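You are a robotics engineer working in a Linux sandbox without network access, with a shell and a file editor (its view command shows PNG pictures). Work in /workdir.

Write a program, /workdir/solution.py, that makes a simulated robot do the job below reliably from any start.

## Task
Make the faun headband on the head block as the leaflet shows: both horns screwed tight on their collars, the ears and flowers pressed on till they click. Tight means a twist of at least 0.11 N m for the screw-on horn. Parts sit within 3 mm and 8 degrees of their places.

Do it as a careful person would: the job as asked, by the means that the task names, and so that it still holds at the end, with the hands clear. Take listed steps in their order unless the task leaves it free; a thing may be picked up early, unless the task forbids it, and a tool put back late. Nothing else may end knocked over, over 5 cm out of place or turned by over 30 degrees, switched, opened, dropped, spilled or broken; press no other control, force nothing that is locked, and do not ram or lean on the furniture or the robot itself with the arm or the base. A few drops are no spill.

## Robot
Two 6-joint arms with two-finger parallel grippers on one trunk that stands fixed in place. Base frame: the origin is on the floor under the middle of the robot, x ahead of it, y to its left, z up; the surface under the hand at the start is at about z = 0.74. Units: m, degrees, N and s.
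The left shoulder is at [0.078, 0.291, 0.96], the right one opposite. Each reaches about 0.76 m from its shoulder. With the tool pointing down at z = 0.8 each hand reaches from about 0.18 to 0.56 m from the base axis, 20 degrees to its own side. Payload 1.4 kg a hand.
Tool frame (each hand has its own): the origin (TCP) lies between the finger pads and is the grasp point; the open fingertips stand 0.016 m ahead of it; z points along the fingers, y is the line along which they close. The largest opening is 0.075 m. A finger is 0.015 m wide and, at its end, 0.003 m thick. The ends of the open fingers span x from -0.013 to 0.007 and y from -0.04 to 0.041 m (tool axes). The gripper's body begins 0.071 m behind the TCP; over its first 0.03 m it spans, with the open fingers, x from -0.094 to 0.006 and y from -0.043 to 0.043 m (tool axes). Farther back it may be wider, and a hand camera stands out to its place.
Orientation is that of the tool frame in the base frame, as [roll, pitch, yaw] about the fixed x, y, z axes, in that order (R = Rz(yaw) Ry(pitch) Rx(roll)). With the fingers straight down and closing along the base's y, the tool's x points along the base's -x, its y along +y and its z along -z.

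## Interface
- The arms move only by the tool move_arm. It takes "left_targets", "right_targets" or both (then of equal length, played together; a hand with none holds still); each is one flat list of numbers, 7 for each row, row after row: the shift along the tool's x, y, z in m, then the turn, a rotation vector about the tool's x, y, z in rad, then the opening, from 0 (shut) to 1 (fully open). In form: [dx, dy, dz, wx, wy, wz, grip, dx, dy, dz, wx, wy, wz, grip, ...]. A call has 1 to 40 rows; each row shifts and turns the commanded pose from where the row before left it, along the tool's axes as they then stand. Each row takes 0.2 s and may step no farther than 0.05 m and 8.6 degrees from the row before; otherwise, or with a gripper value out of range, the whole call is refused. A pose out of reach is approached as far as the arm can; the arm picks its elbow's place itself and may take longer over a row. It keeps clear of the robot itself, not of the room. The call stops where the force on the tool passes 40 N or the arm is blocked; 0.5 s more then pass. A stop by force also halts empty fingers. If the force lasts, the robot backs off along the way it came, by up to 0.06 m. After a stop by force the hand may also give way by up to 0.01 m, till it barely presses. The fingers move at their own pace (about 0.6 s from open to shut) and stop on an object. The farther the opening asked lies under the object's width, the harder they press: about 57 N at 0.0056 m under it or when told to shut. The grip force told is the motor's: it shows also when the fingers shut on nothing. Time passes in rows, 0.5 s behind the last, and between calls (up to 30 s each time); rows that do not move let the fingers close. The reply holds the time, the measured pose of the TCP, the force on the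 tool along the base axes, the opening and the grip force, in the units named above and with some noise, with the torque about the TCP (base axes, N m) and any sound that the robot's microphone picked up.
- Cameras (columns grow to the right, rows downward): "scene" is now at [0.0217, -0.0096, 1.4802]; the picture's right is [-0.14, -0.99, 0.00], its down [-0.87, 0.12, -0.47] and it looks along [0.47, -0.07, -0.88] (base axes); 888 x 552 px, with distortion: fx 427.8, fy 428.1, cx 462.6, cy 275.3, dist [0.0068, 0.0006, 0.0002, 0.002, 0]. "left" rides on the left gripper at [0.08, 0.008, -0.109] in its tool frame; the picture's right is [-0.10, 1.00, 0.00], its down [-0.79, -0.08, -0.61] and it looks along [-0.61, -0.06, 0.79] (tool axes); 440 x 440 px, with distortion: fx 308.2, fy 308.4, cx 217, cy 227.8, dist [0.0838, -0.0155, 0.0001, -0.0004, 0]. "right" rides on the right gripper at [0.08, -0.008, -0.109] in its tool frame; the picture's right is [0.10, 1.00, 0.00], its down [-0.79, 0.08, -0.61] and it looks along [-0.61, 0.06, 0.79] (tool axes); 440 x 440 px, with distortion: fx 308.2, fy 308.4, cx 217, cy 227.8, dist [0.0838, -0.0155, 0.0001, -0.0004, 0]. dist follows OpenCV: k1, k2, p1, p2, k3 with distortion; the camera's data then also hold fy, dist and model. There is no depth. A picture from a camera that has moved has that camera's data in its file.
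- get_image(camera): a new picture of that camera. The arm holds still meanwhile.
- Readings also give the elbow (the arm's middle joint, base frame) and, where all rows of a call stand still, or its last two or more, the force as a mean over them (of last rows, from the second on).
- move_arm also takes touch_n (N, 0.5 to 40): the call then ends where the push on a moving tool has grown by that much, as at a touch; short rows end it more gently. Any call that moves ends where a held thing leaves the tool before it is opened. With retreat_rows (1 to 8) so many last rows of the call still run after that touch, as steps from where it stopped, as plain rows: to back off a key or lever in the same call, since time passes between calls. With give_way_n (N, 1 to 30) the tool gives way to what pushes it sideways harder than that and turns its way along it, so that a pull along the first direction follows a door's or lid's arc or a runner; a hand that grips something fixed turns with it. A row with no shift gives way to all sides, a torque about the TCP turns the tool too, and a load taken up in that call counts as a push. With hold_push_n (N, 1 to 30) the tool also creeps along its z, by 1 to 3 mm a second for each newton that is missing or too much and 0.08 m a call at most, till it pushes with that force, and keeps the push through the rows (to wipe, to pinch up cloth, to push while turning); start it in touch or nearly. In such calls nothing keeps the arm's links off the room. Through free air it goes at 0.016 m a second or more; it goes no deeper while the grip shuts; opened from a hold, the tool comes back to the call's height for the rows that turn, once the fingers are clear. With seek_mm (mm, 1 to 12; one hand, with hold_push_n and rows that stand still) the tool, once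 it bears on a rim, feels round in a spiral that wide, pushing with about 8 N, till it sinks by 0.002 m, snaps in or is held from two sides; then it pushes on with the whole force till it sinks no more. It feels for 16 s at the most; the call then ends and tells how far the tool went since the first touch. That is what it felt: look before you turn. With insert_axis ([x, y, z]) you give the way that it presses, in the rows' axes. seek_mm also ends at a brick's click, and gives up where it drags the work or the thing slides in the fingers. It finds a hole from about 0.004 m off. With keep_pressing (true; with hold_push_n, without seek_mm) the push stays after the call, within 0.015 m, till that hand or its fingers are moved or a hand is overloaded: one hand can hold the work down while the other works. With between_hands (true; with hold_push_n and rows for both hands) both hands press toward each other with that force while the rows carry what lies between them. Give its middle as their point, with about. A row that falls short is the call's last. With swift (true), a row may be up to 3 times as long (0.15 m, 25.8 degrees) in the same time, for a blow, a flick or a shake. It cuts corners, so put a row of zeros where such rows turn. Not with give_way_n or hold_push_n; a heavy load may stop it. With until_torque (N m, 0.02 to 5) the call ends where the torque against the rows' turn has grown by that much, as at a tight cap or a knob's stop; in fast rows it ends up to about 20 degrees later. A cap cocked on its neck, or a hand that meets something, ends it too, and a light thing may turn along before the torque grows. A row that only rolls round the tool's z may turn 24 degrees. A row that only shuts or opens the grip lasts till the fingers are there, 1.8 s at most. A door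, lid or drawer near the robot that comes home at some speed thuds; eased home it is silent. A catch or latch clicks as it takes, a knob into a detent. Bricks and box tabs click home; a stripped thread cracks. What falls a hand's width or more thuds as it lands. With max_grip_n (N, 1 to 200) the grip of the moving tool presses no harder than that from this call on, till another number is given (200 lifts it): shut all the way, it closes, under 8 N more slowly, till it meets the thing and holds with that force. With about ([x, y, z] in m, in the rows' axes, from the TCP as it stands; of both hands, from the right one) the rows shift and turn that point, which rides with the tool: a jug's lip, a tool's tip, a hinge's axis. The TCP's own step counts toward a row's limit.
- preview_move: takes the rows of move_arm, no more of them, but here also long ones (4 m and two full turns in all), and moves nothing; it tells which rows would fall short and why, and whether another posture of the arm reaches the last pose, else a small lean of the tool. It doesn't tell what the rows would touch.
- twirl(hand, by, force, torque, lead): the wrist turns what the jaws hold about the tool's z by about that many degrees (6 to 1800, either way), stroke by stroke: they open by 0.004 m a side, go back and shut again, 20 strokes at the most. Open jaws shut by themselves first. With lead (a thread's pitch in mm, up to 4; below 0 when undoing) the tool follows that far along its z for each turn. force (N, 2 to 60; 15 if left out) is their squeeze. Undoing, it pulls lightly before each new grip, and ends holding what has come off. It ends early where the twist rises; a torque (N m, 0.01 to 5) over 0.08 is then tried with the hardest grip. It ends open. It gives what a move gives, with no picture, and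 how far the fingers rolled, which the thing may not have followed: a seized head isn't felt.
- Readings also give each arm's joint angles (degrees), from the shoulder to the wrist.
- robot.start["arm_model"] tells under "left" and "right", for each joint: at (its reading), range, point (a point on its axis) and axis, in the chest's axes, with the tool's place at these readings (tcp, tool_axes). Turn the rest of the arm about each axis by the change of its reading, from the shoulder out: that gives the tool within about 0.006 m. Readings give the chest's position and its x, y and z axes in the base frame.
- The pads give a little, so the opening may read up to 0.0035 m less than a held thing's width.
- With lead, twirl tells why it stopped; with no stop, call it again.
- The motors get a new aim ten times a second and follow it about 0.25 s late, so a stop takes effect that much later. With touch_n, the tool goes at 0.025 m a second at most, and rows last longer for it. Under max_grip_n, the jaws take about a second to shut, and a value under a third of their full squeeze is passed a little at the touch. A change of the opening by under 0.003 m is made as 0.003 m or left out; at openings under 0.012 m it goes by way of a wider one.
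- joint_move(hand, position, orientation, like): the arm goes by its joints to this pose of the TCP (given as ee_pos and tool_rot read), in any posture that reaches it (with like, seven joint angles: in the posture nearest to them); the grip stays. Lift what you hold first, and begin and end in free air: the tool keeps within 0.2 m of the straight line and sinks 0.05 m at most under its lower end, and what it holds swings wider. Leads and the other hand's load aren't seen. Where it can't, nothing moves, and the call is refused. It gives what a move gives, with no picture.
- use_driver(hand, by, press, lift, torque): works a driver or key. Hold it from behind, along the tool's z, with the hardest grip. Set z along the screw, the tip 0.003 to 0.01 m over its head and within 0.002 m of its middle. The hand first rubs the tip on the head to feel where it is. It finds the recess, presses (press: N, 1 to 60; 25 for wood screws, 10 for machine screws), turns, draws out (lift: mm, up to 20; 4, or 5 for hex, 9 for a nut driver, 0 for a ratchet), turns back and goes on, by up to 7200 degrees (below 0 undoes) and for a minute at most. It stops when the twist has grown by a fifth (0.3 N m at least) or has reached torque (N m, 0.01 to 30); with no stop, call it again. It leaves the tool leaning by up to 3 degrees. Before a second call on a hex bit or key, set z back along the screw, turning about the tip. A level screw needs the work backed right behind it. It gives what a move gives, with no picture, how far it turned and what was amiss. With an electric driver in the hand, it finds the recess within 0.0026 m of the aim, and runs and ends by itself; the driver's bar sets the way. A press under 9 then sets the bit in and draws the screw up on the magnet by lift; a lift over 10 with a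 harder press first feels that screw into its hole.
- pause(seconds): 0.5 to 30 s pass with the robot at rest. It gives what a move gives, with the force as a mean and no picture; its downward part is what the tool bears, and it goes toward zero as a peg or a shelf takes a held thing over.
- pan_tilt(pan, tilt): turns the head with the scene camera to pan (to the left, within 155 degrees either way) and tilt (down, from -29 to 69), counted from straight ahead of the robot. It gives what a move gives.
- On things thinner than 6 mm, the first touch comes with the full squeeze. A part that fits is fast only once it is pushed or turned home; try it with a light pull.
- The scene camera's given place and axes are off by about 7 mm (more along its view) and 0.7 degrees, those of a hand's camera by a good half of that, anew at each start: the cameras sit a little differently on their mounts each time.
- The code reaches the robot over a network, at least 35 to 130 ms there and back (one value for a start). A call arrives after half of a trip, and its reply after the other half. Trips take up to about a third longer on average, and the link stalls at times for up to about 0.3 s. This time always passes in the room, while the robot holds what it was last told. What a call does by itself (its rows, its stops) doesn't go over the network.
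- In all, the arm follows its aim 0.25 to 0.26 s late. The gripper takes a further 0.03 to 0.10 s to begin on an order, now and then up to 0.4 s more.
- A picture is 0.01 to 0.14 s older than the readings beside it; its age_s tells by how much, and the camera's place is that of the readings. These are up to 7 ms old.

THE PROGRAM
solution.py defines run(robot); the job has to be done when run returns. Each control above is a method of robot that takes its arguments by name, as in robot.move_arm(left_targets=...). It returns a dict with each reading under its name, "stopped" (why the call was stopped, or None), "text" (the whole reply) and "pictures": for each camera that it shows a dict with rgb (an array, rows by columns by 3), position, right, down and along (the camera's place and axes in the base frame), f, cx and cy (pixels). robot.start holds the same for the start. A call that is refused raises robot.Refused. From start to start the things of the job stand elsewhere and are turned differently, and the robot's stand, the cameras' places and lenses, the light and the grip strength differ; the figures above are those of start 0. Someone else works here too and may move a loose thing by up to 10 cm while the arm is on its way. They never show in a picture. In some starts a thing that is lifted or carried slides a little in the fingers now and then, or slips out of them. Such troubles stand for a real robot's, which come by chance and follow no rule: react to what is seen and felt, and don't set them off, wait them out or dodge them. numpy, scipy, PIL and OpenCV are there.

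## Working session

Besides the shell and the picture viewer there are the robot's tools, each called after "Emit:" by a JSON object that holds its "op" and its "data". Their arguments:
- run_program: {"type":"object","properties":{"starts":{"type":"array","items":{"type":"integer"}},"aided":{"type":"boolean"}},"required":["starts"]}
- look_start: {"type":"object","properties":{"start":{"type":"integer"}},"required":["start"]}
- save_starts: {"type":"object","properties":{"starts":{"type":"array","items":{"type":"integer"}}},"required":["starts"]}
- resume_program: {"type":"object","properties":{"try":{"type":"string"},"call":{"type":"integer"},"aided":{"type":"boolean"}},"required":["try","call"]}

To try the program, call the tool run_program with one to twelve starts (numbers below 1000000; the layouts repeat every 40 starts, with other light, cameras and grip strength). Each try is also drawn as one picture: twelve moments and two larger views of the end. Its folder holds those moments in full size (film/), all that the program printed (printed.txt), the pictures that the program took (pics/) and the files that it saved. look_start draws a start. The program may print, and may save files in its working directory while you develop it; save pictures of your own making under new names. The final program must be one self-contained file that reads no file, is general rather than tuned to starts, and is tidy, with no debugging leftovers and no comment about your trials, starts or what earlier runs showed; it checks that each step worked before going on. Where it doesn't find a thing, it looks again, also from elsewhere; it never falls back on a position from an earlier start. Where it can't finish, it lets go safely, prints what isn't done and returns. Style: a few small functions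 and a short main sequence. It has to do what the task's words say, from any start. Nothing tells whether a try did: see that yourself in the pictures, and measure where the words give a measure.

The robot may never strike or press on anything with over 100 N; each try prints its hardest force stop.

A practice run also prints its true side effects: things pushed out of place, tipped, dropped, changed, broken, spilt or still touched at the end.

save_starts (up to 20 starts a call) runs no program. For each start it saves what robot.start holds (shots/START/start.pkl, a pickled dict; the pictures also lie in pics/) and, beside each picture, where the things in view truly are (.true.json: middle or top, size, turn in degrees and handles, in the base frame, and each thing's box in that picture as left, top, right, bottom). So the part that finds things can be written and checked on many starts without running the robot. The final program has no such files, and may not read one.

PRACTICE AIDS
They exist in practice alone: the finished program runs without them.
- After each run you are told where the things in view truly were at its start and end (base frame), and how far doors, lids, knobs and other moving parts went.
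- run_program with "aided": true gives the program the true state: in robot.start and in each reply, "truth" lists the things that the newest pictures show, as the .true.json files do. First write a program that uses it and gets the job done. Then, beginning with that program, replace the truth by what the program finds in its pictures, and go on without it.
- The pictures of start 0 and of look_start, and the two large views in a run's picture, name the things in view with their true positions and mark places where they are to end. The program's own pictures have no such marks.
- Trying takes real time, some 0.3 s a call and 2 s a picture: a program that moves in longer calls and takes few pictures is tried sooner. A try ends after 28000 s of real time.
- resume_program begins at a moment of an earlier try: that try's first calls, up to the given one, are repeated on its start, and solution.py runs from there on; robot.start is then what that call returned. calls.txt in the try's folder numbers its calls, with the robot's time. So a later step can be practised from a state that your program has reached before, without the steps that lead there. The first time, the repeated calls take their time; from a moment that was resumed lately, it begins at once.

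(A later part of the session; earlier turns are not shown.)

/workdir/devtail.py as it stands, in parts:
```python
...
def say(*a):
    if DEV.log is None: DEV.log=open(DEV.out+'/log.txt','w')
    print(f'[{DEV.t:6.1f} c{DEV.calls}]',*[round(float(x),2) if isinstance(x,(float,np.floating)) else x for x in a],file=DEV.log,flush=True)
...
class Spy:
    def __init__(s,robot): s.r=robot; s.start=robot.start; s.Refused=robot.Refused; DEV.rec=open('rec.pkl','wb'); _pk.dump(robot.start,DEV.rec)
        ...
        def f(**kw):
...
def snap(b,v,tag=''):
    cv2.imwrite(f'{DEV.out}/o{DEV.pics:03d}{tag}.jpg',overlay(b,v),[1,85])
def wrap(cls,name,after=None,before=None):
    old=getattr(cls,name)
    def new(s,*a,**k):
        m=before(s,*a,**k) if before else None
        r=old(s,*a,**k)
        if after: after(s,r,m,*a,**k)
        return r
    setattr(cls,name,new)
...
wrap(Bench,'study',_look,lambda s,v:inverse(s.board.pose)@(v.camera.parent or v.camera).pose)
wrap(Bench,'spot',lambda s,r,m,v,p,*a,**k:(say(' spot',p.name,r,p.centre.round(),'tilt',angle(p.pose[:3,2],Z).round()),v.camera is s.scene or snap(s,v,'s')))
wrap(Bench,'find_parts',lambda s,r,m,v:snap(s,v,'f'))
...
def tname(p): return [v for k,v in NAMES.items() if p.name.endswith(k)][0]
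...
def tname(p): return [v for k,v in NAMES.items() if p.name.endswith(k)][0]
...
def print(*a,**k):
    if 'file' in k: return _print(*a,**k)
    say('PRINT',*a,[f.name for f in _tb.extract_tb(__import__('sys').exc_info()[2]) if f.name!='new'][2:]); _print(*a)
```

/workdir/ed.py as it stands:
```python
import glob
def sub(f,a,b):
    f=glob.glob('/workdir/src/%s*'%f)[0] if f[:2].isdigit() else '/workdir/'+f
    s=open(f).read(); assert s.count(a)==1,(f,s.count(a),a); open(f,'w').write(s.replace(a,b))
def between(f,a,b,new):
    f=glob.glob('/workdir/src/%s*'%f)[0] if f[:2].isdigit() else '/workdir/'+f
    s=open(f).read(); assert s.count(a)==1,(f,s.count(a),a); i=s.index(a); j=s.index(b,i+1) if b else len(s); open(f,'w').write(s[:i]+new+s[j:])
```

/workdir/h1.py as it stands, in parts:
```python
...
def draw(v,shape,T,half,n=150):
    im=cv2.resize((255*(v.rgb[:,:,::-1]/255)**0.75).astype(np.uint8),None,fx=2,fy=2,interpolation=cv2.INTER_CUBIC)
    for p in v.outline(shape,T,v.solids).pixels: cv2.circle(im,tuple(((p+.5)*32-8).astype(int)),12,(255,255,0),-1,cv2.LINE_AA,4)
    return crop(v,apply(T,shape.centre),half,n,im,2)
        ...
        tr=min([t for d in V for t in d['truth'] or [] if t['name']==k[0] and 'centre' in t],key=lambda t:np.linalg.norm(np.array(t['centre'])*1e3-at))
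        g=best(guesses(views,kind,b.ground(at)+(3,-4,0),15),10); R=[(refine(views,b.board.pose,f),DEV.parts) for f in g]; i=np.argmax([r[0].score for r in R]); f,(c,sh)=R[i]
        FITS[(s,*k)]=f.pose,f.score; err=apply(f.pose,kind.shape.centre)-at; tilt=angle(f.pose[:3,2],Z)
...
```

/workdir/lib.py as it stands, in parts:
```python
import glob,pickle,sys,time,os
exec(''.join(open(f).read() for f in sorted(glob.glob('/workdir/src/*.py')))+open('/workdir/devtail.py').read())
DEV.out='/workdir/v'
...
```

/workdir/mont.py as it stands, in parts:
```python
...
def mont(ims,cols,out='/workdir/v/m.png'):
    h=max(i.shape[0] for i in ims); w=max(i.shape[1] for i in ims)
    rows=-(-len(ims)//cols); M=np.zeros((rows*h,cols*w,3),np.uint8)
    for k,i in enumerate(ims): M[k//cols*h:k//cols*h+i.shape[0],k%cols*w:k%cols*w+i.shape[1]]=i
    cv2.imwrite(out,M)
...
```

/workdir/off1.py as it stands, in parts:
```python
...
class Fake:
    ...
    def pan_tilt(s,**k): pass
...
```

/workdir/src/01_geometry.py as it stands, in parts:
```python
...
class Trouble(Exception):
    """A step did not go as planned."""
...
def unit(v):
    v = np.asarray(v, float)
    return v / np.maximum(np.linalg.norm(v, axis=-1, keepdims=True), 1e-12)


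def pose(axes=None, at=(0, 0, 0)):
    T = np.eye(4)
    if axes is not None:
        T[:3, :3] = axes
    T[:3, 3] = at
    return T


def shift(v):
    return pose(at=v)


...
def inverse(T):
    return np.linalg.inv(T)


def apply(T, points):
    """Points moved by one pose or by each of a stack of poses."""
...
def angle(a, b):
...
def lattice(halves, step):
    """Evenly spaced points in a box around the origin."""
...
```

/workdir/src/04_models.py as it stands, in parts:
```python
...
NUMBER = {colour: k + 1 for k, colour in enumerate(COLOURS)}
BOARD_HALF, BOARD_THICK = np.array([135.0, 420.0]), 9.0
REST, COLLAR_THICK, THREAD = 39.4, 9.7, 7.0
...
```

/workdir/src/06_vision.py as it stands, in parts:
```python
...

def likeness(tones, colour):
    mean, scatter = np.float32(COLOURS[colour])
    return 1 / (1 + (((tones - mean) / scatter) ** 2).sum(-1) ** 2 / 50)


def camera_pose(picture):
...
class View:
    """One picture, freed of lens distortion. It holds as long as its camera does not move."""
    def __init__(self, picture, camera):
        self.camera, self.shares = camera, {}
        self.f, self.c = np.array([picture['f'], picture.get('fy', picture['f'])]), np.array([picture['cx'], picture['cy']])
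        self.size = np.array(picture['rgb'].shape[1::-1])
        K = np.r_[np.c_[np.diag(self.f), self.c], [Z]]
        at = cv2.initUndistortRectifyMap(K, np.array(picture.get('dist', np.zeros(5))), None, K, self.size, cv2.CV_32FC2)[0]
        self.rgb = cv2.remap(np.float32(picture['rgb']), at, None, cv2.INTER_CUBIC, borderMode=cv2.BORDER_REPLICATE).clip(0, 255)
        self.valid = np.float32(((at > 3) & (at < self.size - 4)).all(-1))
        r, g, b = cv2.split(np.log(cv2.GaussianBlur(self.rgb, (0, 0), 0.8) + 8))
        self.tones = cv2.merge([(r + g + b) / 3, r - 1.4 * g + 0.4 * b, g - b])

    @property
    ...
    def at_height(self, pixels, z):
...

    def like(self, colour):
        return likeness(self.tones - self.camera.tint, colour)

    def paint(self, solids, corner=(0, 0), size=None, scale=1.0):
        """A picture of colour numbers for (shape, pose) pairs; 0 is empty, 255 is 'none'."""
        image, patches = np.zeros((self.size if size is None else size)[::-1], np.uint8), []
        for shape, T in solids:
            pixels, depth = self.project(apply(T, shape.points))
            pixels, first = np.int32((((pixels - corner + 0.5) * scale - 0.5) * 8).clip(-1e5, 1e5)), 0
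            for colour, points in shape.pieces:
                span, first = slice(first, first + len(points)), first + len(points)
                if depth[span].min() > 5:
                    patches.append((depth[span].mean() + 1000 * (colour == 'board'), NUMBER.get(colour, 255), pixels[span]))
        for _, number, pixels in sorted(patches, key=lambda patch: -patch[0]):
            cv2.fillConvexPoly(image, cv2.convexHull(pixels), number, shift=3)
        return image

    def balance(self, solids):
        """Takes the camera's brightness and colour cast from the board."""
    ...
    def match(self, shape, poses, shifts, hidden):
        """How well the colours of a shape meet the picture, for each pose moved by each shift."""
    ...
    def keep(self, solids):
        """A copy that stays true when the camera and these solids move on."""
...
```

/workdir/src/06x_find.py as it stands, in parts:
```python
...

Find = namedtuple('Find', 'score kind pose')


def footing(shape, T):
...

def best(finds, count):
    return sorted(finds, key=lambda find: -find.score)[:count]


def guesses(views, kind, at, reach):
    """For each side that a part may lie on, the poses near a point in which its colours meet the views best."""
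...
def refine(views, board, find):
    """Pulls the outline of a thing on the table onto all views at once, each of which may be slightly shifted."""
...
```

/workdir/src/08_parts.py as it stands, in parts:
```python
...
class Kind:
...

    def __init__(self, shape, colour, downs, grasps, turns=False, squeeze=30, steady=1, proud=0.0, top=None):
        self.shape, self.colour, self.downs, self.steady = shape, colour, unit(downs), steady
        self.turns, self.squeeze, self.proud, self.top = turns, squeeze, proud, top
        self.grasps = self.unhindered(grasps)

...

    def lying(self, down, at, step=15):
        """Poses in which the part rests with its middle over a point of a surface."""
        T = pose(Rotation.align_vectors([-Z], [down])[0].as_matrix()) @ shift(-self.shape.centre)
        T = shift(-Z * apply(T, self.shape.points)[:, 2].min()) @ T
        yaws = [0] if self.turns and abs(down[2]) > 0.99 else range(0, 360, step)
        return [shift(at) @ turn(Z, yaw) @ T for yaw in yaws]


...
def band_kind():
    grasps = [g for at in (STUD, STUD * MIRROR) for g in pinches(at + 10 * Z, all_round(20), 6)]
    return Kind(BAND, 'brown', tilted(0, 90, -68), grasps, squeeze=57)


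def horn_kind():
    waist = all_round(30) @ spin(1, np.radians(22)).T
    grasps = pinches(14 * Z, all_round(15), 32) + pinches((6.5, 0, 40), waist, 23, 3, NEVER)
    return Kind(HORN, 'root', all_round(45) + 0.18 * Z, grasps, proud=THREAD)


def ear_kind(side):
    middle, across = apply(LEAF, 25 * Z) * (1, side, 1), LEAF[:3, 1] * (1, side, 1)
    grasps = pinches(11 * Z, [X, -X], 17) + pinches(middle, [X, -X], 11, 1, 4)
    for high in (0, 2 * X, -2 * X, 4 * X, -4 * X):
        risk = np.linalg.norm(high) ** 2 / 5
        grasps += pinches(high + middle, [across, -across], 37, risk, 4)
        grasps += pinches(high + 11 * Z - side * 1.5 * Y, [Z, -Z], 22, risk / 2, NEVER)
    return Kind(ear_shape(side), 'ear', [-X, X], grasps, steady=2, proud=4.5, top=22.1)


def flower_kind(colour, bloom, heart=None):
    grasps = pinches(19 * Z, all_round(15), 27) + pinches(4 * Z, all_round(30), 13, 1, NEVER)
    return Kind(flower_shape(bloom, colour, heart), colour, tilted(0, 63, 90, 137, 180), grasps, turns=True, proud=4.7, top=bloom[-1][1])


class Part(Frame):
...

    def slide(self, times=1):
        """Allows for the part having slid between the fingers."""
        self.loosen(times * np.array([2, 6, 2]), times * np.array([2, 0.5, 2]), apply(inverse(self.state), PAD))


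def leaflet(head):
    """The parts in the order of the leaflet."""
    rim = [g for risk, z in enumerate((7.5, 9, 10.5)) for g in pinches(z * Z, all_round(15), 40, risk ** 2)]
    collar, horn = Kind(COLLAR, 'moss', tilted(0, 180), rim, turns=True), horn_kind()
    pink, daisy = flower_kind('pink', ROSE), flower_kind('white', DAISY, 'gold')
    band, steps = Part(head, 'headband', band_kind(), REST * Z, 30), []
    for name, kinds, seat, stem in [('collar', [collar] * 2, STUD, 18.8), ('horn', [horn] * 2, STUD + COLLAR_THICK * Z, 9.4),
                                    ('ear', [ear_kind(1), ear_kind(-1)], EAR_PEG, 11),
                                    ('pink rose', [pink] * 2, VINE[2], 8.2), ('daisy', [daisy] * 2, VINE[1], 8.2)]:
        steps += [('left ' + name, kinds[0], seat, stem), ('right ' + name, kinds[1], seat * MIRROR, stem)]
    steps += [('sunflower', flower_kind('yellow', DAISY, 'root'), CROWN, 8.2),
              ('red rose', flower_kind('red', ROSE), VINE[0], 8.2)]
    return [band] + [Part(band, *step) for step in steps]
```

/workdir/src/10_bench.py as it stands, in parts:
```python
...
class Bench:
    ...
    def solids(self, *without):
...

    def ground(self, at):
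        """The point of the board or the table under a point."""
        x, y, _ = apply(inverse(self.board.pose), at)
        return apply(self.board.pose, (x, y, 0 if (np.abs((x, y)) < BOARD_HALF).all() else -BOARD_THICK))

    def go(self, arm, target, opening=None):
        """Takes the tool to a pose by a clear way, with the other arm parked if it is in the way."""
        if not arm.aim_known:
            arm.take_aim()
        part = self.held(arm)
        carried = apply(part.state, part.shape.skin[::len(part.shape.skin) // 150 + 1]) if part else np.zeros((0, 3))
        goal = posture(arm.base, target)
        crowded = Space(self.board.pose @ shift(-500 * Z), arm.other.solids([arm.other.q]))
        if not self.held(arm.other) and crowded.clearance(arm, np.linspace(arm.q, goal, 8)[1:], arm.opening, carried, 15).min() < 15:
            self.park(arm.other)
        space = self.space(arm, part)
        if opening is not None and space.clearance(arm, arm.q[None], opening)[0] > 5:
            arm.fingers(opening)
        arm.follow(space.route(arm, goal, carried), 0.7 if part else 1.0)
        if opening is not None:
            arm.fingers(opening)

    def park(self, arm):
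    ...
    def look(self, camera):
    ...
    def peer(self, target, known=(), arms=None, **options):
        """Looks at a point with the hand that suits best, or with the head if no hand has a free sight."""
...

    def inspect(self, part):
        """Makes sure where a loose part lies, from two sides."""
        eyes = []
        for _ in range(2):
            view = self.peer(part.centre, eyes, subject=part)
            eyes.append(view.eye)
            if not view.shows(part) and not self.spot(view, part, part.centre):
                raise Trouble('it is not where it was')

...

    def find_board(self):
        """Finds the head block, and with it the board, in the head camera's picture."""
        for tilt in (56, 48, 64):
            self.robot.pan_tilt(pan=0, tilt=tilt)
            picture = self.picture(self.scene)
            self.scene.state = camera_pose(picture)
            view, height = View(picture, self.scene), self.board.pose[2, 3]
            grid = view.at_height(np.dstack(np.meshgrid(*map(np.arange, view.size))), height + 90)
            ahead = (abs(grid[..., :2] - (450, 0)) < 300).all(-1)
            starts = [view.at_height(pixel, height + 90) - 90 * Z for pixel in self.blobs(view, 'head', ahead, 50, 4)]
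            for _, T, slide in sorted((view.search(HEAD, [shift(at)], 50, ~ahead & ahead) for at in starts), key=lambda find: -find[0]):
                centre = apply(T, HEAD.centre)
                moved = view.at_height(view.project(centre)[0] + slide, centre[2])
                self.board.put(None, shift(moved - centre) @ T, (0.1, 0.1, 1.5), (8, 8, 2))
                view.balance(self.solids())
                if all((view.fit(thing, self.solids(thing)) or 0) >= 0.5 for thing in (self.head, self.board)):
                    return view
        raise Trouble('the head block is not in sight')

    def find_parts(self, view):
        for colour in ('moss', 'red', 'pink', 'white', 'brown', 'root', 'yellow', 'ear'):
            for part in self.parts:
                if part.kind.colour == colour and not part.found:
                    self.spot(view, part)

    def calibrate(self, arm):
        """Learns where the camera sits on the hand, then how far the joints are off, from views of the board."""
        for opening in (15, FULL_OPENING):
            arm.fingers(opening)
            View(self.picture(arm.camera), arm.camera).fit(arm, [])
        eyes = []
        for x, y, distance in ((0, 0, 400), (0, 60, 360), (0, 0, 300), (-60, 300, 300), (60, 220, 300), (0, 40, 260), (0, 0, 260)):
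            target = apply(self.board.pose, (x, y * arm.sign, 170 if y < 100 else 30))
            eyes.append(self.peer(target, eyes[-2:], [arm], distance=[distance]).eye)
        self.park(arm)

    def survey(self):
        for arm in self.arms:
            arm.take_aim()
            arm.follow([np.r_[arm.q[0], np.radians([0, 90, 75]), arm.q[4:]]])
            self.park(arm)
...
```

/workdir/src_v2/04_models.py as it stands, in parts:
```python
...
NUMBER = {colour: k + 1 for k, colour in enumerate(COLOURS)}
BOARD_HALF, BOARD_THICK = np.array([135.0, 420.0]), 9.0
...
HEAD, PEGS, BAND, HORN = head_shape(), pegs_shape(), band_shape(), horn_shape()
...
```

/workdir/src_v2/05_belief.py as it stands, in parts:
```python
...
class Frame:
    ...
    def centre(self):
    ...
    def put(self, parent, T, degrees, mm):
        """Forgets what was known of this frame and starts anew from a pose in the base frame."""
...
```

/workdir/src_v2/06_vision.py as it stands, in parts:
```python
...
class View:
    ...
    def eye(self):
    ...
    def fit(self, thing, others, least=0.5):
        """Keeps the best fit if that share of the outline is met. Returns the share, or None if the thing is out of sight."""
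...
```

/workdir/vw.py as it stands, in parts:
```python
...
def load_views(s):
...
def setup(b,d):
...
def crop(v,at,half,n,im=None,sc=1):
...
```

```bash
cd /workdir && python - <<'E'
from ed import *
sub('06',"""        r, g, b = cv2.split(np.log(cv2.GaussianBlur(self.rgb, (0, 0), 0.8) + 8))
        self.tones = cv2.merge([(r + g + b) / 3, r - 1.4 * g + 0.4 * b, g - b])
""","""        self.tones = tones_of(cv2.GaussianBlur(self.rgb, (0, 0), 0.8))
""")
sub('06',"def likeness(","""def tones_of(rgb):
    r, g, b = cv2.split(np.log(np.float32(rgb) + 8))
    return cv2.merge([(r + g + b) / 3, r - 1.4 * g + 0.4 * b, g - b])


def likeness(""")
between('06',"    def like(self, colour):","    def paint(",'''    def plane(self, z):
        return self.at_height(np.dstack(np.meshgrid(*map(np.arange, self.size))), z)

    def blobs(self, colours, allowed, size, count):
        """The pixels around which these colours are densest and stand out from their surroundings."""
        ground = tones_of(cv2.medianBlur(np.uint8(self.rgb), 2 * int(min(2.5 * size, 100)) + 1))
        contrast = np.linalg.norm((self.tones - ground) / (0.3, 0.08, 0.16), axis=-1).clip(0, 1)
        like = np.max([likeness(self.tones - self.camera.tint, colour) for colour in colours], axis=0)
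        density = cv2.GaussianBlur(np.float32(like * contrast * allowed), (0, 0), size / 3)
        for _ in range(count):
            _, peak, _, pixel = cv2.minMaxLoc(density)
            if peak > 0.1:
                cv2.circle(density, pixel, int(1.5 * size), 0, -1)
                yield np.array(pixel, float)

''')
sub('06x',"def best(finds, count):",'''def ground(board, at):
    """The point of the board or the table under a point."""
    x, y, _ = apply(inverse(board), at)
    return apply(board, (x, y, 0 if (np.abs((x, y)) < BOARD_HALF).all() else -BOARD_THICK))


def leads(view, board, kind):
    """Points of the table, short of the leaflet and the neighbouring kit, where a kind of part may lie."""
    height = board[2, 3] + (70 if kind.shape is BAND else 12)
    x, y, _ = np.moveaxis(apply(inverse(board), view.plane(height)), -1, 0)
    far_edge = np.select([abs(y) < 250, y < -470], [185, 30], 260) + 60 * (kind.shape is BAND)
    painted = view.paint(view.solids)
    free = cv2.erode(np.uint8((painted == 0) | (painted == NUMBER['board'])), np.ones((3, 3)))
    size = min(kind.shape.radius, 35) * view.f[0] / (1.2 * (view.eye[2] - board[2, 3]))
    pixels = view.blobs(set(kind.shape.colours) - {'steel'}, free & (abs(y) < 510) & (-260 < x) & (x < far_edge), size, 8)
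    return [ground(board, view.at_height(pixel, height)) for pixel in pixels]


def best(finds, count):''')
between('10',"    def ground(self, at):","    def go(self","")
between('10',"    def inspect(self","    def calibrate(",'''    def find_board(self):
        """Finds the head block, and with it the board, in the head camera's picture."""
        for tilt in (56, 48, 64):
            self.robot.pan_tilt(pan=0, tilt=tilt)
            picture = self.picture(self.scene)
            self.scene.state = camera_pose(picture)
            view, height, shifts = View(picture, self.scene), TABLE + BOARD_THICK + 90, lattice((60, 60, 0), 3)
            ahead, finds = (abs(view.plane(height)[..., :2] - (450, 0)) < 300).all(-1), []
            for pixel in view.blobs(['head'], ahead, 50, 4):
                at = view.at_height(pixel, height) - 90 * Z
                scores = view.match(HEAD, [shift(at)], shifts, np.zeros_like(ahead))[0]
                finds.append(Find(scores.max(), None, shift(at + shifts[scores.argmax()])))
            for find in best(finds, 4):
                self.board.put(None, find.pose, (0.1, 0.1, 1.5), (8, 8, 2))
                view.balance(self.solids())
                if all((view.fit(thing, self.solids(thing)) or 0) >= 0.5 for thing in (self.head, self.board)):
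                    return view
        raise Trouble('the head block is not in sight')

    def find_parts(self, view):
        """Searches a picture for the parts whose places are not known: first the band, which may hide others."""
        for parts in ([self.band], self.parts):
            views, finds = [view.keep(self.solids())], []
            for kind in dict.fromkeys(part.kind for part in parts if not part.found):
                rough = [best(guesses(views, kind, at, 0.7 * kind.shape.radius + 5), 2) for at in leads(views[0], self.board.pose, kind)]
                finds += [refine(views, self.board.pose, find) for find in best(sum(rough, []), 8)]
            self.adopt([find._replace(score=find.score - 0.2 * find.kind.blunders_near(find.pose)) for find in finds])

    def adopt(self, finds):
        """Gives the best finds to the parts that are missing, one to a place."""
        for score, kind, T in best(finds, len(finds)):
            part = next((part for part in self.parts if part.kind is kind and not part.found), None)
            taken = any(other.found and other.overlaps(kind.shape, T) for other in self.parts)
            if part and score > CONVINCING and not taken:
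                part.put(self.board, T, 3, 2.5)
                part.found = True

    def inspect(self, part):
        """Finds out from two sides where a loose part lies, and whether it is not rather one that looks alike."""
        at, views = part.centre, []
        for _ in range(2):
            views.append(self.peer(at, [view.eye for view in views], subject=part).keep(self.solids(part)))
        kinds = dict.fromkeys(other.kind for other in self.parts if not other.done and other.kind.resembles(part.kind))
        rough = [find for kind in kinds for find in guesses(views, kind, ground(self.board.pose, at), 15 + kind.shape.radius / 5)]
        find, = best([refine(views, self.board.pose, find) for find in [Find(0, part.kind, part.pose), *best(rough, 10)]], 1)
        part.found = False
        self.adopt([find])
        if not part.found:
            part.kind.blunders.append(at)
            raise Trouble('it is not where it was')

    def search(self, part):
        """Looks for a part with the head, then with the hands, behind the head block first."""
        for arm in self.arms:
            self.park(arm)
        view = self.look(self.scene)
        for other in self.parts:
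            other.found &= other.parent is not self.board
        self.find_parts(view)
        for x, y in ((130, 0), (60, 130), (60, -130), (-150, 0), (100, 330), (100, -330), (-120, 300), (-120, -300)):
            if not part.found:
                self.find_parts(self.peer(apply(self.board.pose, (x, y, 15)), distance=(300, 370)))
        if not part.found:
            raise Trouble('it is nowhere to be seen')

''')
sub('04',"BOARD_HALF, BOARD_THICK = np.array([135.0, 420.0]), 9.0","TABLE, BOARD_HALF, BOARD_THICK = 740.0, np.array([135.0, 420.0]), 9.0")
sub('06x',"Find = namedtuple('Find', 'score kind pose')\n","Find = namedtuple('Find', 'score kind pose')\nCONVINCING = 0.2\n")
sub('08',"def __init__(self, shape, colour, downs,","def __init__(self, shape, downs,")
sub('08',"self.shape, self.colour, self.downs, self.steady = shape, colour, unit(downs), steady","self.shape, self.downs, self.steady, self.blunders = shape, unit(downs), steady, []")
sub('08',"BAND, 'brown', ","BAND, "); sub('08',"HORN, 'root', ","HORN, "); sub('08',"(side), 'ear', ","(side), "); sub('08',"heart), colour, ","heart), "); sub('08',"COLLAR, 'moss', ","COLLAR, ")
sub('08',"    def lying(self",'''    def resembles(self, other):
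        return self.top == other.top if self.top else self is other

    def blunders_near(self, T):
        """How often a closer look has shown no such part at this place."""
        return sum(np.linalg.norm(apply(T, self.shape.centre) - at) < 15 for at in self.blunders)

    def lying(self''')
sub('08',"    def slide(self",'''    def overlaps(self, shape, T):
        gaps = apply(self.pose, self.shape.centres)[:, None] - apply(T, shape.centres)
        return np.linalg.norm(gaps, axis=-1).min() < 11

    def slide(self''')
sub('h1.py',"b.ground(at)","ground(b.board.pose,at)")
sub('devtail.py',"wrap(Bench,'spot',lambda s,r,m,v,p,*a,**k:(say(' spot',p.name,r,p.centre.round(),'tilt',angle(p.pose[:3,2],Z).round()),v.camera is s.scene or snap(s,v,'s')))","wrap(Bench,'adopt',lambda s,r,m,fs:say(' adopt',[(p.name,*p.centre.round().tolist(),round(angle(p.pose[:3,2],Z))) for p in m if p.found],'missing',[p.name for p in m if not p.found],'top',max([f.score for f in fs],default=0)),lambda s,fs:[p for p in s.parts if not p.found])")
E
cat > s1.py <<'E'
# unaided search in the first head picture of the collected runs
from h1 import *
for s in range(int(sys.argv[1]),int(sys.argv[2])):
    V=load_views(s); d=[d for d in V if d['cam']=='scene'][0]; t0=time.time()
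    for p in b.parts: p.found=False
    v=setup(b,d); F=[]; old=b.adopt; b.adopt=lambda fs:(F.extend(fs),old(fs)); b.find_parts(v); del b.adopt
    h=[t for x in V for t in x['truth'] or [] if t['name']=='head block' and 'centre' in t][0]; M=b.board.pose@shift(-1e3*np.r_[h['centre'][:2],.749])
    T=[(t['name'],apply(M,1e3*np.array(t['centre']))) for t in d['truth'] if t['name'] in KIND and 'centre' in t]; out=[]; sc=[]
    for p in b.parts:
        if not p.found: out.append('MISSING '+p.name); continue
        score=max(f.score for f in F if np.allclose(f.pose,p.pose)); n,at=min(T,key=lambda t:np.linalg.norm(t[1]-p.centre)); e=np.linalg.norm(at-p.centre)
        if n!=tname(p) or e>12: out.append(f'{p.name}->{n} e{e:.0f} s{score:.2f}'); ims.append(draw(v.keep(b.solids(p)),p.shape,p.pose,p.shape.radius+15))
        else: sc.append((round(score,2),p.name))
    for n,at in T:
        if not any(p.found and tname(p)==n and np.linalg.norm(at-p.centre)<12 for p in b.parts):
            out.append(f'lost {n} {max([f.score for f in F if f.kind is KIND[n] and np.linalg.norm(apply(f.pose,f.kind.shape.centre)-at)<12],default=-1):.2f}'); ims.append(crop(v,at,KIND[n].shape.radius+15,150))
    false=max([f.score for f in F if min(np.linalg.norm(apply(f.pose,f.kind.shape.centre)-at) for n,at in T)>45 and f.kind.shape is not BAND],default=0)
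    print(s,len(T),f'{time.time()-t0:.0f}s min {min(sc)[0]} {min(sc)[1]} false {false:.2f} |',' | '.join(out),flush=True)
if ims: mont(ims[:60],10)
E
python s1.py 0 12
```

```text
0 13 13s min 0.28 sunflower false 0.27 | left daisy->left faun ear e109 s0.20 | MISSING right daisy | lost white daisy -1.00 | lost white daisy -1.00
1 13 13s min 0.4 sunflower false 0.34 | MISSING left daisy | MISSING right daisy | lost white daisy -1.00 | lost white daisy -1.00
2 13 13s min 0.4 sunflower false 0.28 | right horn->screw-on horn e24 s0.43 | right ear->left faun ear e3 s0.62 | left daisy->white daisy e198 s0.28 | right daisy->yellow sunflower e207 s0.24 | lost screw-on horn -1.00 | lost right faun ear 0.49 | lost white daisy -1.00 | lost white daisy -1.00
3 12 13s min 0.48 red rose false 0.34 | left pink rose->pink rose e13 s0.56 | MISSING right pink rose | left daisy->screw-on horn e230 s0.21 | right daisy->screw-on horn e100 s0.21 | sunflower->moss collar e16 s0.31 | lost white daisy -1.00 | lost white daisy -1.00 | lost pink rose -1.00 | lost yellow sunflower 0.25
4 13 13s min 0.53 headband false 0.37 | MISSING right collar | right pink rose->pink rose e14 s0.68 | left daisy->yellow sunflower e141 s0.25 | right daisy->screw-on horn e126 s0.21 | lost moss collar 0.00 | lost white daisy -1.00 | lost white daisy -1.00 | lost pink rose -1.00
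5 13 14s min 0.43 right daisy false 0.23 | MISSING right collar | MISSING right pink rose | lost moss collar -1.00 | lost pink rose -1.00
6 13 14s min 0.5 right pink rose false 0.27 | MISSING right collar | MISSING left daisy | MISSING right daisy | lost moss collar -1.00 | lost white daisy -1.00 | lost white daisy -1.00
7 13 15s min 0.33 sunflower false 0.32 | left pink rose->pink rose e12 s0.61 | left daisy->left faun ear e97 s0.22 | MISSING right daisy | lost white daisy -1.00 | lost white daisy -1.00 | lost pink rose -1.00
8 13 14s min 0.29 left daisy false 0.27 | right daisy->white daisy e81 s0.21 | lost white daisy -1.00
9 12 14s min 0.37 sunflower false 0.29 | MISSING right collar | left horn->screw-on horn e20 s0.58 | MISSING right daisy | lost screw-on horn -1.00 | lost white daisy 0.20
10 13 14s min 0.32 sunflower false 0.34 | MISSING left daisy | MISSING right daisy | lost white daisy -1.00 | lost white daisy -1.00
11 13 14s min 0.34 sunflower false 0.34 | right horn->screw-on horn e18 s0.65 | left pink rose->pink rose e12 s0.64 | MISSING right daisy | lost screw-on horn 0.63 | lost white daisy -1.00 | lost pink rose -1.00
```

```bash
cd /workdir && ls && wc -l src/*.py && cat src/01_geometry.py src/02_shape.py src/04_models.py
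```

```text
a1.py
a2.py
a3.py
a4.py
a5.py
a6.py
ba0.py
col.py
col2.py
col3.py
dev.py
devtail.py
ed.py
ex1.py
ex2.py
ex3.py
ex3b.py
ex4.py
exlib.py
f1.py
f2.py
fake.py
fits.pkl
g1.pkl
g1.py
g2.pkl
g2.py
g3.py
h1.py
h2.py
hand.pkl
k1.py
k2.py
k3.py
k4.py
k5.py
kin.py
lg.sh
lib.py
lm.py
mk.sh
models.py
mont.py
off1.py
oldtones
om.py
pics
plot.py
rgbs.pkl
rp.py
runs
s1.py
shots
solution.py
src
src_v1
src_v2
start0
syn.py
t1.py
t2.py
t3.py
t4.py
t5.py
tones_all.pkl
truth.py
v
vw.py
zoom.py
   86 src/01_geometry.py
   83 src/02_shape.py
   64 src/03_kin.py
  121 src/04_models.py
   89 src/05_belief.py
  230 src/06_vision.py
   71 src/06x_find.py
  193 src/07_arm.py
  148 src/08_parts.py
   78 src/09_space.py
  205 src/10_bench.py
  137 src/11_plan.py
  246 src/12_make.py
 1751 total
"""Makes the faun headband on the head block. Lengths are in millimetres, forces in newtons.

Outlines of solid models are fitted to the pictures. One Kalman filter holds the poses of all things together
with the errors of arms and cameras, so each picture also calibrates the robot.
"""
import copy
import itertools
from collections import namedtuple
from contextlib import suppress
from functools import cached_property, lru_cache

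import cv2
import numpy as np
from scipy.linalg import block_diag
from scipy.ndimage import gaussian_filter1d
from scipy.spatial import ConvexHull, cKDTree
from scipy.spatial.transform import Rotation

X, Y, Z = np.eye(3)


class Trouble(Exception):
    """A step did not go as planned."""


# ---------------------------------------------------------------- poses

def unit(v):
    v = np.asarray(v, float)
    return v / np.maximum(np.linalg.norm(v, axis=-1, keepdims=True), 1e-12)


def pose(axes=None, at=(0, 0, 0)):
    T = np.eye(4)
    if axes is not None:
        T[:3, :3] = axes
    T[:3, 3] = at
    return T


def shift(v):
    return pose(at=v)


def turn(axis, degrees, about=(0, 0, 0)):
    R = cv2.Rodrigues(unit(axis) * np.radians(degrees))[0]
    return pose(R, about - R @ np.asarray(about, float))


def inverse(T):
    return np.linalg.inv(T)


def apply(T, points):
    """Points moved by one pose or by each of a stack of poses."""
    points = np.asarray(points, float)
    offset = T[..., None, :3, 3] if points.ndim > 1 else T[..., :3, 3]
    return points @ np.swapaxes(T[..., :3, :3], -1, -2) + offset


def from_twist(twist):
    return pose(cv2.Rodrigues(np.array(twist[:3], float))[0], twist[3:])


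def to_twist(T):
    return np.r_[Rotation.from_matrix(T[:3, :3]).as_rotvec(), T[:3, 3]]


def adjoint(T):
    """Carries a small twist from the frame T into T's parent frame."""
    R = T[:3, :3]
    return np.block([[R, np.zeros((3, 3))], [np.cross(T[:3, 3], R.T).T, R]])


def angle(a, b):
    return np.degrees(np.arccos(np.clip(np.sum(unit(a) * unit(b), -1), -1, 1)))


def lattice(halves, step):
    """Evenly spaced points in a box around the origin."""
    return np.array(list(itertools.product(*(np.arange(-(half // step), half // step + 1) * step for half in halves))))


def spread(degrees, mm):
    """The covariance of a twist with these standard deviations."""
    return np.diag(np.r_[np.radians(degrees) * np.ones(3), mm * np.ones(3)] ** 2)


# ---------------------------------------------------------------- solids

def box(low, high):
    return np.array(list(itertools.product(*zip(low, high))), float)


def lathe(profile, at=(0, 0, 0), sides=20):
    """Points of a body of revolution about z, from (radius, height) pairs."""
    a = np.arange(sides) * 2 * np.pi / sides
    return np.vstack([np.c_[r * np.cos(a), r * np.sin(a), np.full(sides, z)] for r, z in profile]) + at


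def rod(a, b, radius):
    along = np.subtract(b, a)
    side = unit(np.cross(along, Z + 1e-3 * Y))
    axes = np.c_[side, np.cross(unit(along), side), unit(along)]
    return apply(pose(axes, a), lathe([(radius, 0), (radius, np.linalg.norm(along))], sides=10))


class Shape:
    """A rigid thing made of convex pieces, each given as (colour, points). Colours that blend make no edges."""

    def __init__(self, pieces, step=2.5, blends=False):
        self.pieces, self.step, self.blends = pieces, step, blends
        self.colours = np.array([colour for colour, _ in pieces])
        self.points = np.vstack([points for _, points in pieces])
        self.centre = (self.points.min(0) + self.points.max(0)) / 2
        self.radius = np.linalg.norm(self.points - self.centre, axis=1).max()
        self.centres = np.array([(p.min(0) + p.max(0)) / 2 for _, p in pieces])
        self.radii = np.array([np.linalg.norm(p - c, axis=1).max() for (_, p), c in zip(pieces, self.centres)])
        self.planes, edges, first = [], [], 0
        for k, (_, points) in enumerate(pieces):
            hull = ConvexHull(points)
            self.planes.append(np.unique(hull.equations.round(4), axis=0))
            normals = hull.equations[:, :3]
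            for face, corner in np.argwhere(hull.neighbors > np.arange(len(normals))[:, None]):
                other = hull.neighbors[face, corner]
                if normals[face] @ normals[other] < 0.99999:
                    a, b = np.delete(hull.simplices[face], corner)
                    n = int(np.ceil(np.linalg.norm(points[a] - points[b]) / step))
                    edges += [(k, first + a, first + b, (i + 0.5) / n, 1 / n, *normals[face], *normals[other])
                              for i in range(n)]
            first += len(points)
        edges = np.array(edges)
        self.piece, self.a, self.b = edges[:, :3].T.astype(int)
        self.share = edges[:, 3:4]
        run = self.points[self.b] - self.points[self.a]
        self.middle, self.run = self.points[self.a] + run * edges[:, 3:4], run * edges[:, 4:5]
        self.faces = edges[:, 5:].reshape(-1, 2, 3)

    @cached_property
    def skin(self):
        """Points spread all over the surface."""
        found = [self.points]
        for _, points in self.pieces:
            for corners in points[ConvexHull(points).simplices]:
                n = int(np.linalg.norm(corners - np.roll(corners, 1, 0), axis=1).max() / self.step) + 1
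                i, j = np.triu_indices(n + 1)
                found.append(np.c_[i, j - i, n - j] @ corners / n)
        found = np.vstack(found)
        return found[np.unique(np.round(found / self.step * 1.3), axis=0, return_index=True)[1]]

    def rim(self, eye):
        """Which bits of edge lie on a piece's outline as seen from the eye."""
        facing = np.einsum('nij,nj->ni', self.faces, eye - self.middle)
        return np.flatnonzero(facing[:, 0] * facing[:, 1] < 0)

    def hit(self, eye, rays):
        """How far along each ray the shape is first met, and which piece that is."""
        depth, piece = np.full(len(rays), np.inf), np.full(len(rays), -1)
        to = self.centres - eye
        along = np.maximum(unit(rays) @ to.T, 0)
        near = (to ** 2).sum(1) - along ** 2 < self.radii ** 2
        for k in np.flatnonzero(near.any(0)):
            i, planes = np.flatnonzero(near[:, k]), self.planes[k]
            slope = rays[i] @ planes[:, :3].T + 1e-12
            t = -(planes[:, :3] @ eye + planes[:, 3]) / slope
            enter, leave = np.where(slope < 0, t, 0).max(1), np.where(slope > 0, t, np.inf).min(1)
            met = (0 < enter) & (enter < leave) & (enter < depth[i])
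            depth[i[met]], piece[i[met]] = enter[met], k
        return depth, piece


# ---------------------------------------------------------------- what the things look like

# Mean and scatter of brightness, redness and yellowness, in logarithms. 'none' only hides what lies behind it.
COLOURS = {
    'board': ((5.00, 0.04, 0.33), (0.35, 0.030, 0.08)),
    'peg': ((4.47, 0.12, 0.47), (0.39, 0.029, 0.08)),
    'head': ((4.66, 0.11, 0.46), (0.37, 0.025, 0.08)),
    'dark': ((3.90, 0.01, 0.04), (0.45, 0.040, 0.10)),
    'hand': ((3.70, 0.02, 0.03), (0.50, 0.090, 0.14)),
    'steel': ((4.60, 0.00, 0.12), (0.50, 0.050, 0.10)),
    'brown': ((3.84, 0.18, 0.24), (0.42, 0.043, 0.08)),
    'green': ((3.80, -0.28, 0.53), (0.55, 0.125, 0.14)),
    'moss': ((4.45, -0.46, 0.67), (0.40, 0.080, 0.10)),
    'root': ((4.06, 0.14, 0.28), (0.38, 0.049, 0.12)),
    'horn': ((4.40, 0.06, 0.53), (0.32, 0.029, 0.12)),
    'tip': ((4.60, 0.01, 0.66), (0.38, 0.032, 0.11)),
    'ear': ((4.57, 0.18, 0.48), (0.31, 0.020, 0.05)),
    'lining': ((4.65, 0.26, 0.12), (0.35, 0.040, 0.06)),
    'gold': ((4.75, -0.13, 1.05), (0.38, 0.060, 0.24)),
    'yellow': ((4.55, -0.19, 1.12), (0.40, 0.100, 0.33)),
    'white': ((5.10, 0.01, 0.12), (0.32, 0.025, 0.07)),
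    'red': ((3.50, 1.00, 0.10), (0.45, 0.260, 0.10)),
    'pink': ((4.14, 0.59, -0.08), (0.45, 0.120, 0.09)),
}
NUMBER = {colour: k + 1 for k, colour in enumerate(COLOURS)}
TABLE, BOARD_HALF, BOARD_THICK = 740.0, np.array([135.0, 420.0]), 9.0
REST, COLLAR_THICK, THREAD = 39.4, 9.7, 7.0
STUD, EAR_PEG, CROWN = np.array([0, 41.1, 113.4]), np.array([0, 86.0, 65.3]), np.array([0, 0, 117.7])
VINE = np.array([(-47.1, 0, 111.6), (-44.1, 34.1, 105.6), (-35.1, 66.1, 88.6)])
MIRROR = np.array([1, -1, 1])


def both_sides(pieces):
    return pieces + [(colour, points * MIRROR) for colour, points in pieces]


def post(at, radius, height):
    return lathe([(radius, 0), (radius, height - 1), (radius - 0.8, height)], at, sides=10)


def head_shape():
    dome = [(np.cos(a), 85.3 + 65.2 * np.sin(a) ** 1.04) for a in np.radians(np.linspace(0, 87, 12))]
    cheek = np.array([(x, y, z) for x, z in ((12, 38.4), (21.5, 38.4), (17.7, 65), (22, 65)) for y in (60, 78)])
    rest = [('dark', cheek), ('dark', cheek * (-1, 1, 1)), ('dark', box((-21.5, 62, 32), (21.5, 78.7, 38.4)))]
    return Shape([('head', lathe([(1, 30.5), *dome], sides=40) * (76, 66, 1)), ('dark', lathe([(40, 12), (40, 31)])),
                  ('dark', lathe([(81.7, 0), (81.7, 11), (78.5, 12.7)], sides=48)), *both_sides(rest)], 4)


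def pegs_shape():
    side = [post((-85.4, 335, 0), 4.3, 9), box((-97, 377.5, 0), (-74, 381.7, 17.5)),
            *[post((-90, y, 0), 2, 4) for y in (140, 200, 260)]]
    pegs = [*side, *[points * MIRROR for points in side],
            *[box((x - 4.3, y - 11.5, 0), (x + 4.3, y + 11.5, 18.5)) for x in (57, 93) for y in (187.3, 323.3)],
            *[post((75, y, 0), 2.7, 7) for y in (-160, -245)], *[post((-20, y, 0), 3, 5) for y in (-150, -220)]]
    return Shape([('peg', points) for points in pegs], 3)


def band_shape():
    bow = [(70 * np.cos(a), 45.3 + 69.6 * np.sin(a), np.cos(a), np.sin(a)) for a in np.radians(range(0, 91, 10))]
    cuts = [[(x, y - d * ny, z - d * nz) for x in (-13, 13) for d in (0, 3.3)] for y, z, ny, nz in [(70, 0, 1, 0), *bow]]
    boss = lathe([(11.4, 0), (11.4, -14.3)], sides=24)
    boss[24:, 2] -= 0.8 * boss[24:, 1]
    twig = [*(VINE - 9.9 * Z), (-23.9, 72.1, 67.9), (-11.5, 71.2, 58.2)]
    leaf = np.array([(0, -2.7, 0), (0, 2.7, 0), (13.6, -3, 0), (13.6, 3, 0), (17.6, 0, 0), (13.6, 0, 2), (13.6, 0, -2)])
    side = [('brown', np.vstack(pair)) for pair in zip(cuts, cuts[1:])]
    side += [('brown', boss + STUD), ('steel', post(STUD, 3, 18.8)),
             ('brown', box((-8.8, 66, 60.3), (8.8, 95, 65.3))), ('steel', post(EAR_PEG, 3.3, 11))]
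    side += [('green', rod(a, b, 2.5)) for a, b in zip(twig, twig[1:])]
    side += [('green', apply(turn(Z, 180 - yaw), leaf) + VINE[k] - 7 * Z)
             for k, yaw in ((0, 38), (1, -18), (1, 58), (2, 2), (2, 78))]
    knots = [*VINE, *(VINE[1:] * MIRROR)]
    return Shape([*both_sides(side), ('green', lathe([(5.1, -4), (5.1, 0)], CROWN)),
                  *[('green', lathe([(5.5, -10), (5.5, 0)], at)) for at in knots],
                  *[('steel', post(at, 1.5, 8.2)) for at in [*knots, CROWN]]])


def horn_shape():
    middle = np.c_[(0, 0, 1, 3.5, 7.3, 12.7, 19.6, 26.8), np.zeros(8), np.linspace(0, 74, 8)]
    along = [Z, *unit(np.gradient(middle, axis=0))[1:]]
    rings = [apply(pose(np.c_[np.cross(Y, z), Y, z], at), lathe([(r, 0)]))
             for at, z, r in zip(middle, along, (17.1, 16.3, 14.9, 13, 10.6, 7.6, 4.5, 1.1))]
    colours = ['root'] * 2 + ['horn'] * 2 + ['tip'] * 3
    return Shape([(colour, np.vstack(rings[k:k + 2])) for k, colour in enumerate(colours)], blends=True)


def ear_shape(side):
    widths = (3.4, 8.2, 13.2, 16.8, 18.5, 17.6, 14.6, 10.2, 5.8, 1)
    leaf = lathe(zip(widths, (0, 4, 10, 18, 27, 36, 45, 54, 61, 67.1)), sides=16) * (0.3, 1, 1)
    lining = (leaf - 32 * Z) * (0.6, 0.72, 0.75) + (-2.7, 0, 32)
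    return Shape([('ear', lathe([(8.5, 0), (8.5, 18), (5, 22.1)])), ('ear', apply(LEAF, leaf) * (1, side, 1)),
                  ('lining', apply(LEAF, lining) * (1, side, 1))], blends=True)


def flower_shape(bloom, colour, heart=None):
    pieces = [('green', lathe([(6.2, 0), (6.8, 9.5)])), ('green', lathe([(6.8, 9.5), bloom[0]])), (colour, lathe(bloom))]
    return Shape(pieces + [(heart, lathe([(3.8, -1), (3.8, 0.1)], bloom[-1][1] * Z))] * bool(heart))


# Along a finger: tool z, its far edge in tool x, and its inner and outer face.
FINGER = np.array([(-74, -92, 1.2, 26), (-58, -92, 1.2, 25), (-44, -57.4, 0.9, 19.5), (-29, -37.8, 0.6, 13.3),
                   (-14, -27.5, 0.3, 7.1), (12.6, -4.9, -0.3, 2.45)])


@lru_cache(maxsize=40)
def hand_shape(opening):
    cuts = [[(x, y + opening / 2, z) for x in (far, 7.1) for y in faces] for z, far, *faces in FINGER]
    finger = [('hand' if k else 'none', np.vstack(cuts[k:k + 2])) for k in range(5)]
    return Shape([*both_sides(finger), ('none', box((-94, -45, -92), (9, 45, -58))),
                  ('none', lathe([(32, -200), (32, -92)], (-44, 0, 0))), ('none', box((64, -24, -136), (104, 24, -112)))], 4)


LEAF = shift((1.1, 6.6, 16.2)) @ turn(X, -62.3)
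ROSE, DAISY = [(8.6, 11.3), (12.2, 14.6), (13.5, 21), (8.2, 23.9)], [(8.3, 12), (11.8, 14), (12.4, 20.8), (5.9, 22.8)]
HEAD, PEGS, BAND, HORN = head_shape(), pegs_shape(), band_shape(), horn_shape()
BOARD = Shape([*PEGS.pieces, *[('board', box((x, y, -BOARD_THICK), (x + 134.5, y + 140, 0)))
                               for x in (-134.5, 0) for y in range(-420, 420, 140)]], 5)
COLLAR = Shape([('moss', lathe([(18.1, 0), (20.1, 2.8), (19.6, 6.5), (14, COLLAR_THICK)], sides=32))])
STAND = Shape([('none', box((-100, -440, 700), (163, 440, 865)))], 200)
LINKS = [Shape([('none', lathe([(45, -35), (45, length + 35)], sides=10))], 15) for length in (UPPER_ARM, FOREARM, WRIST)]
```

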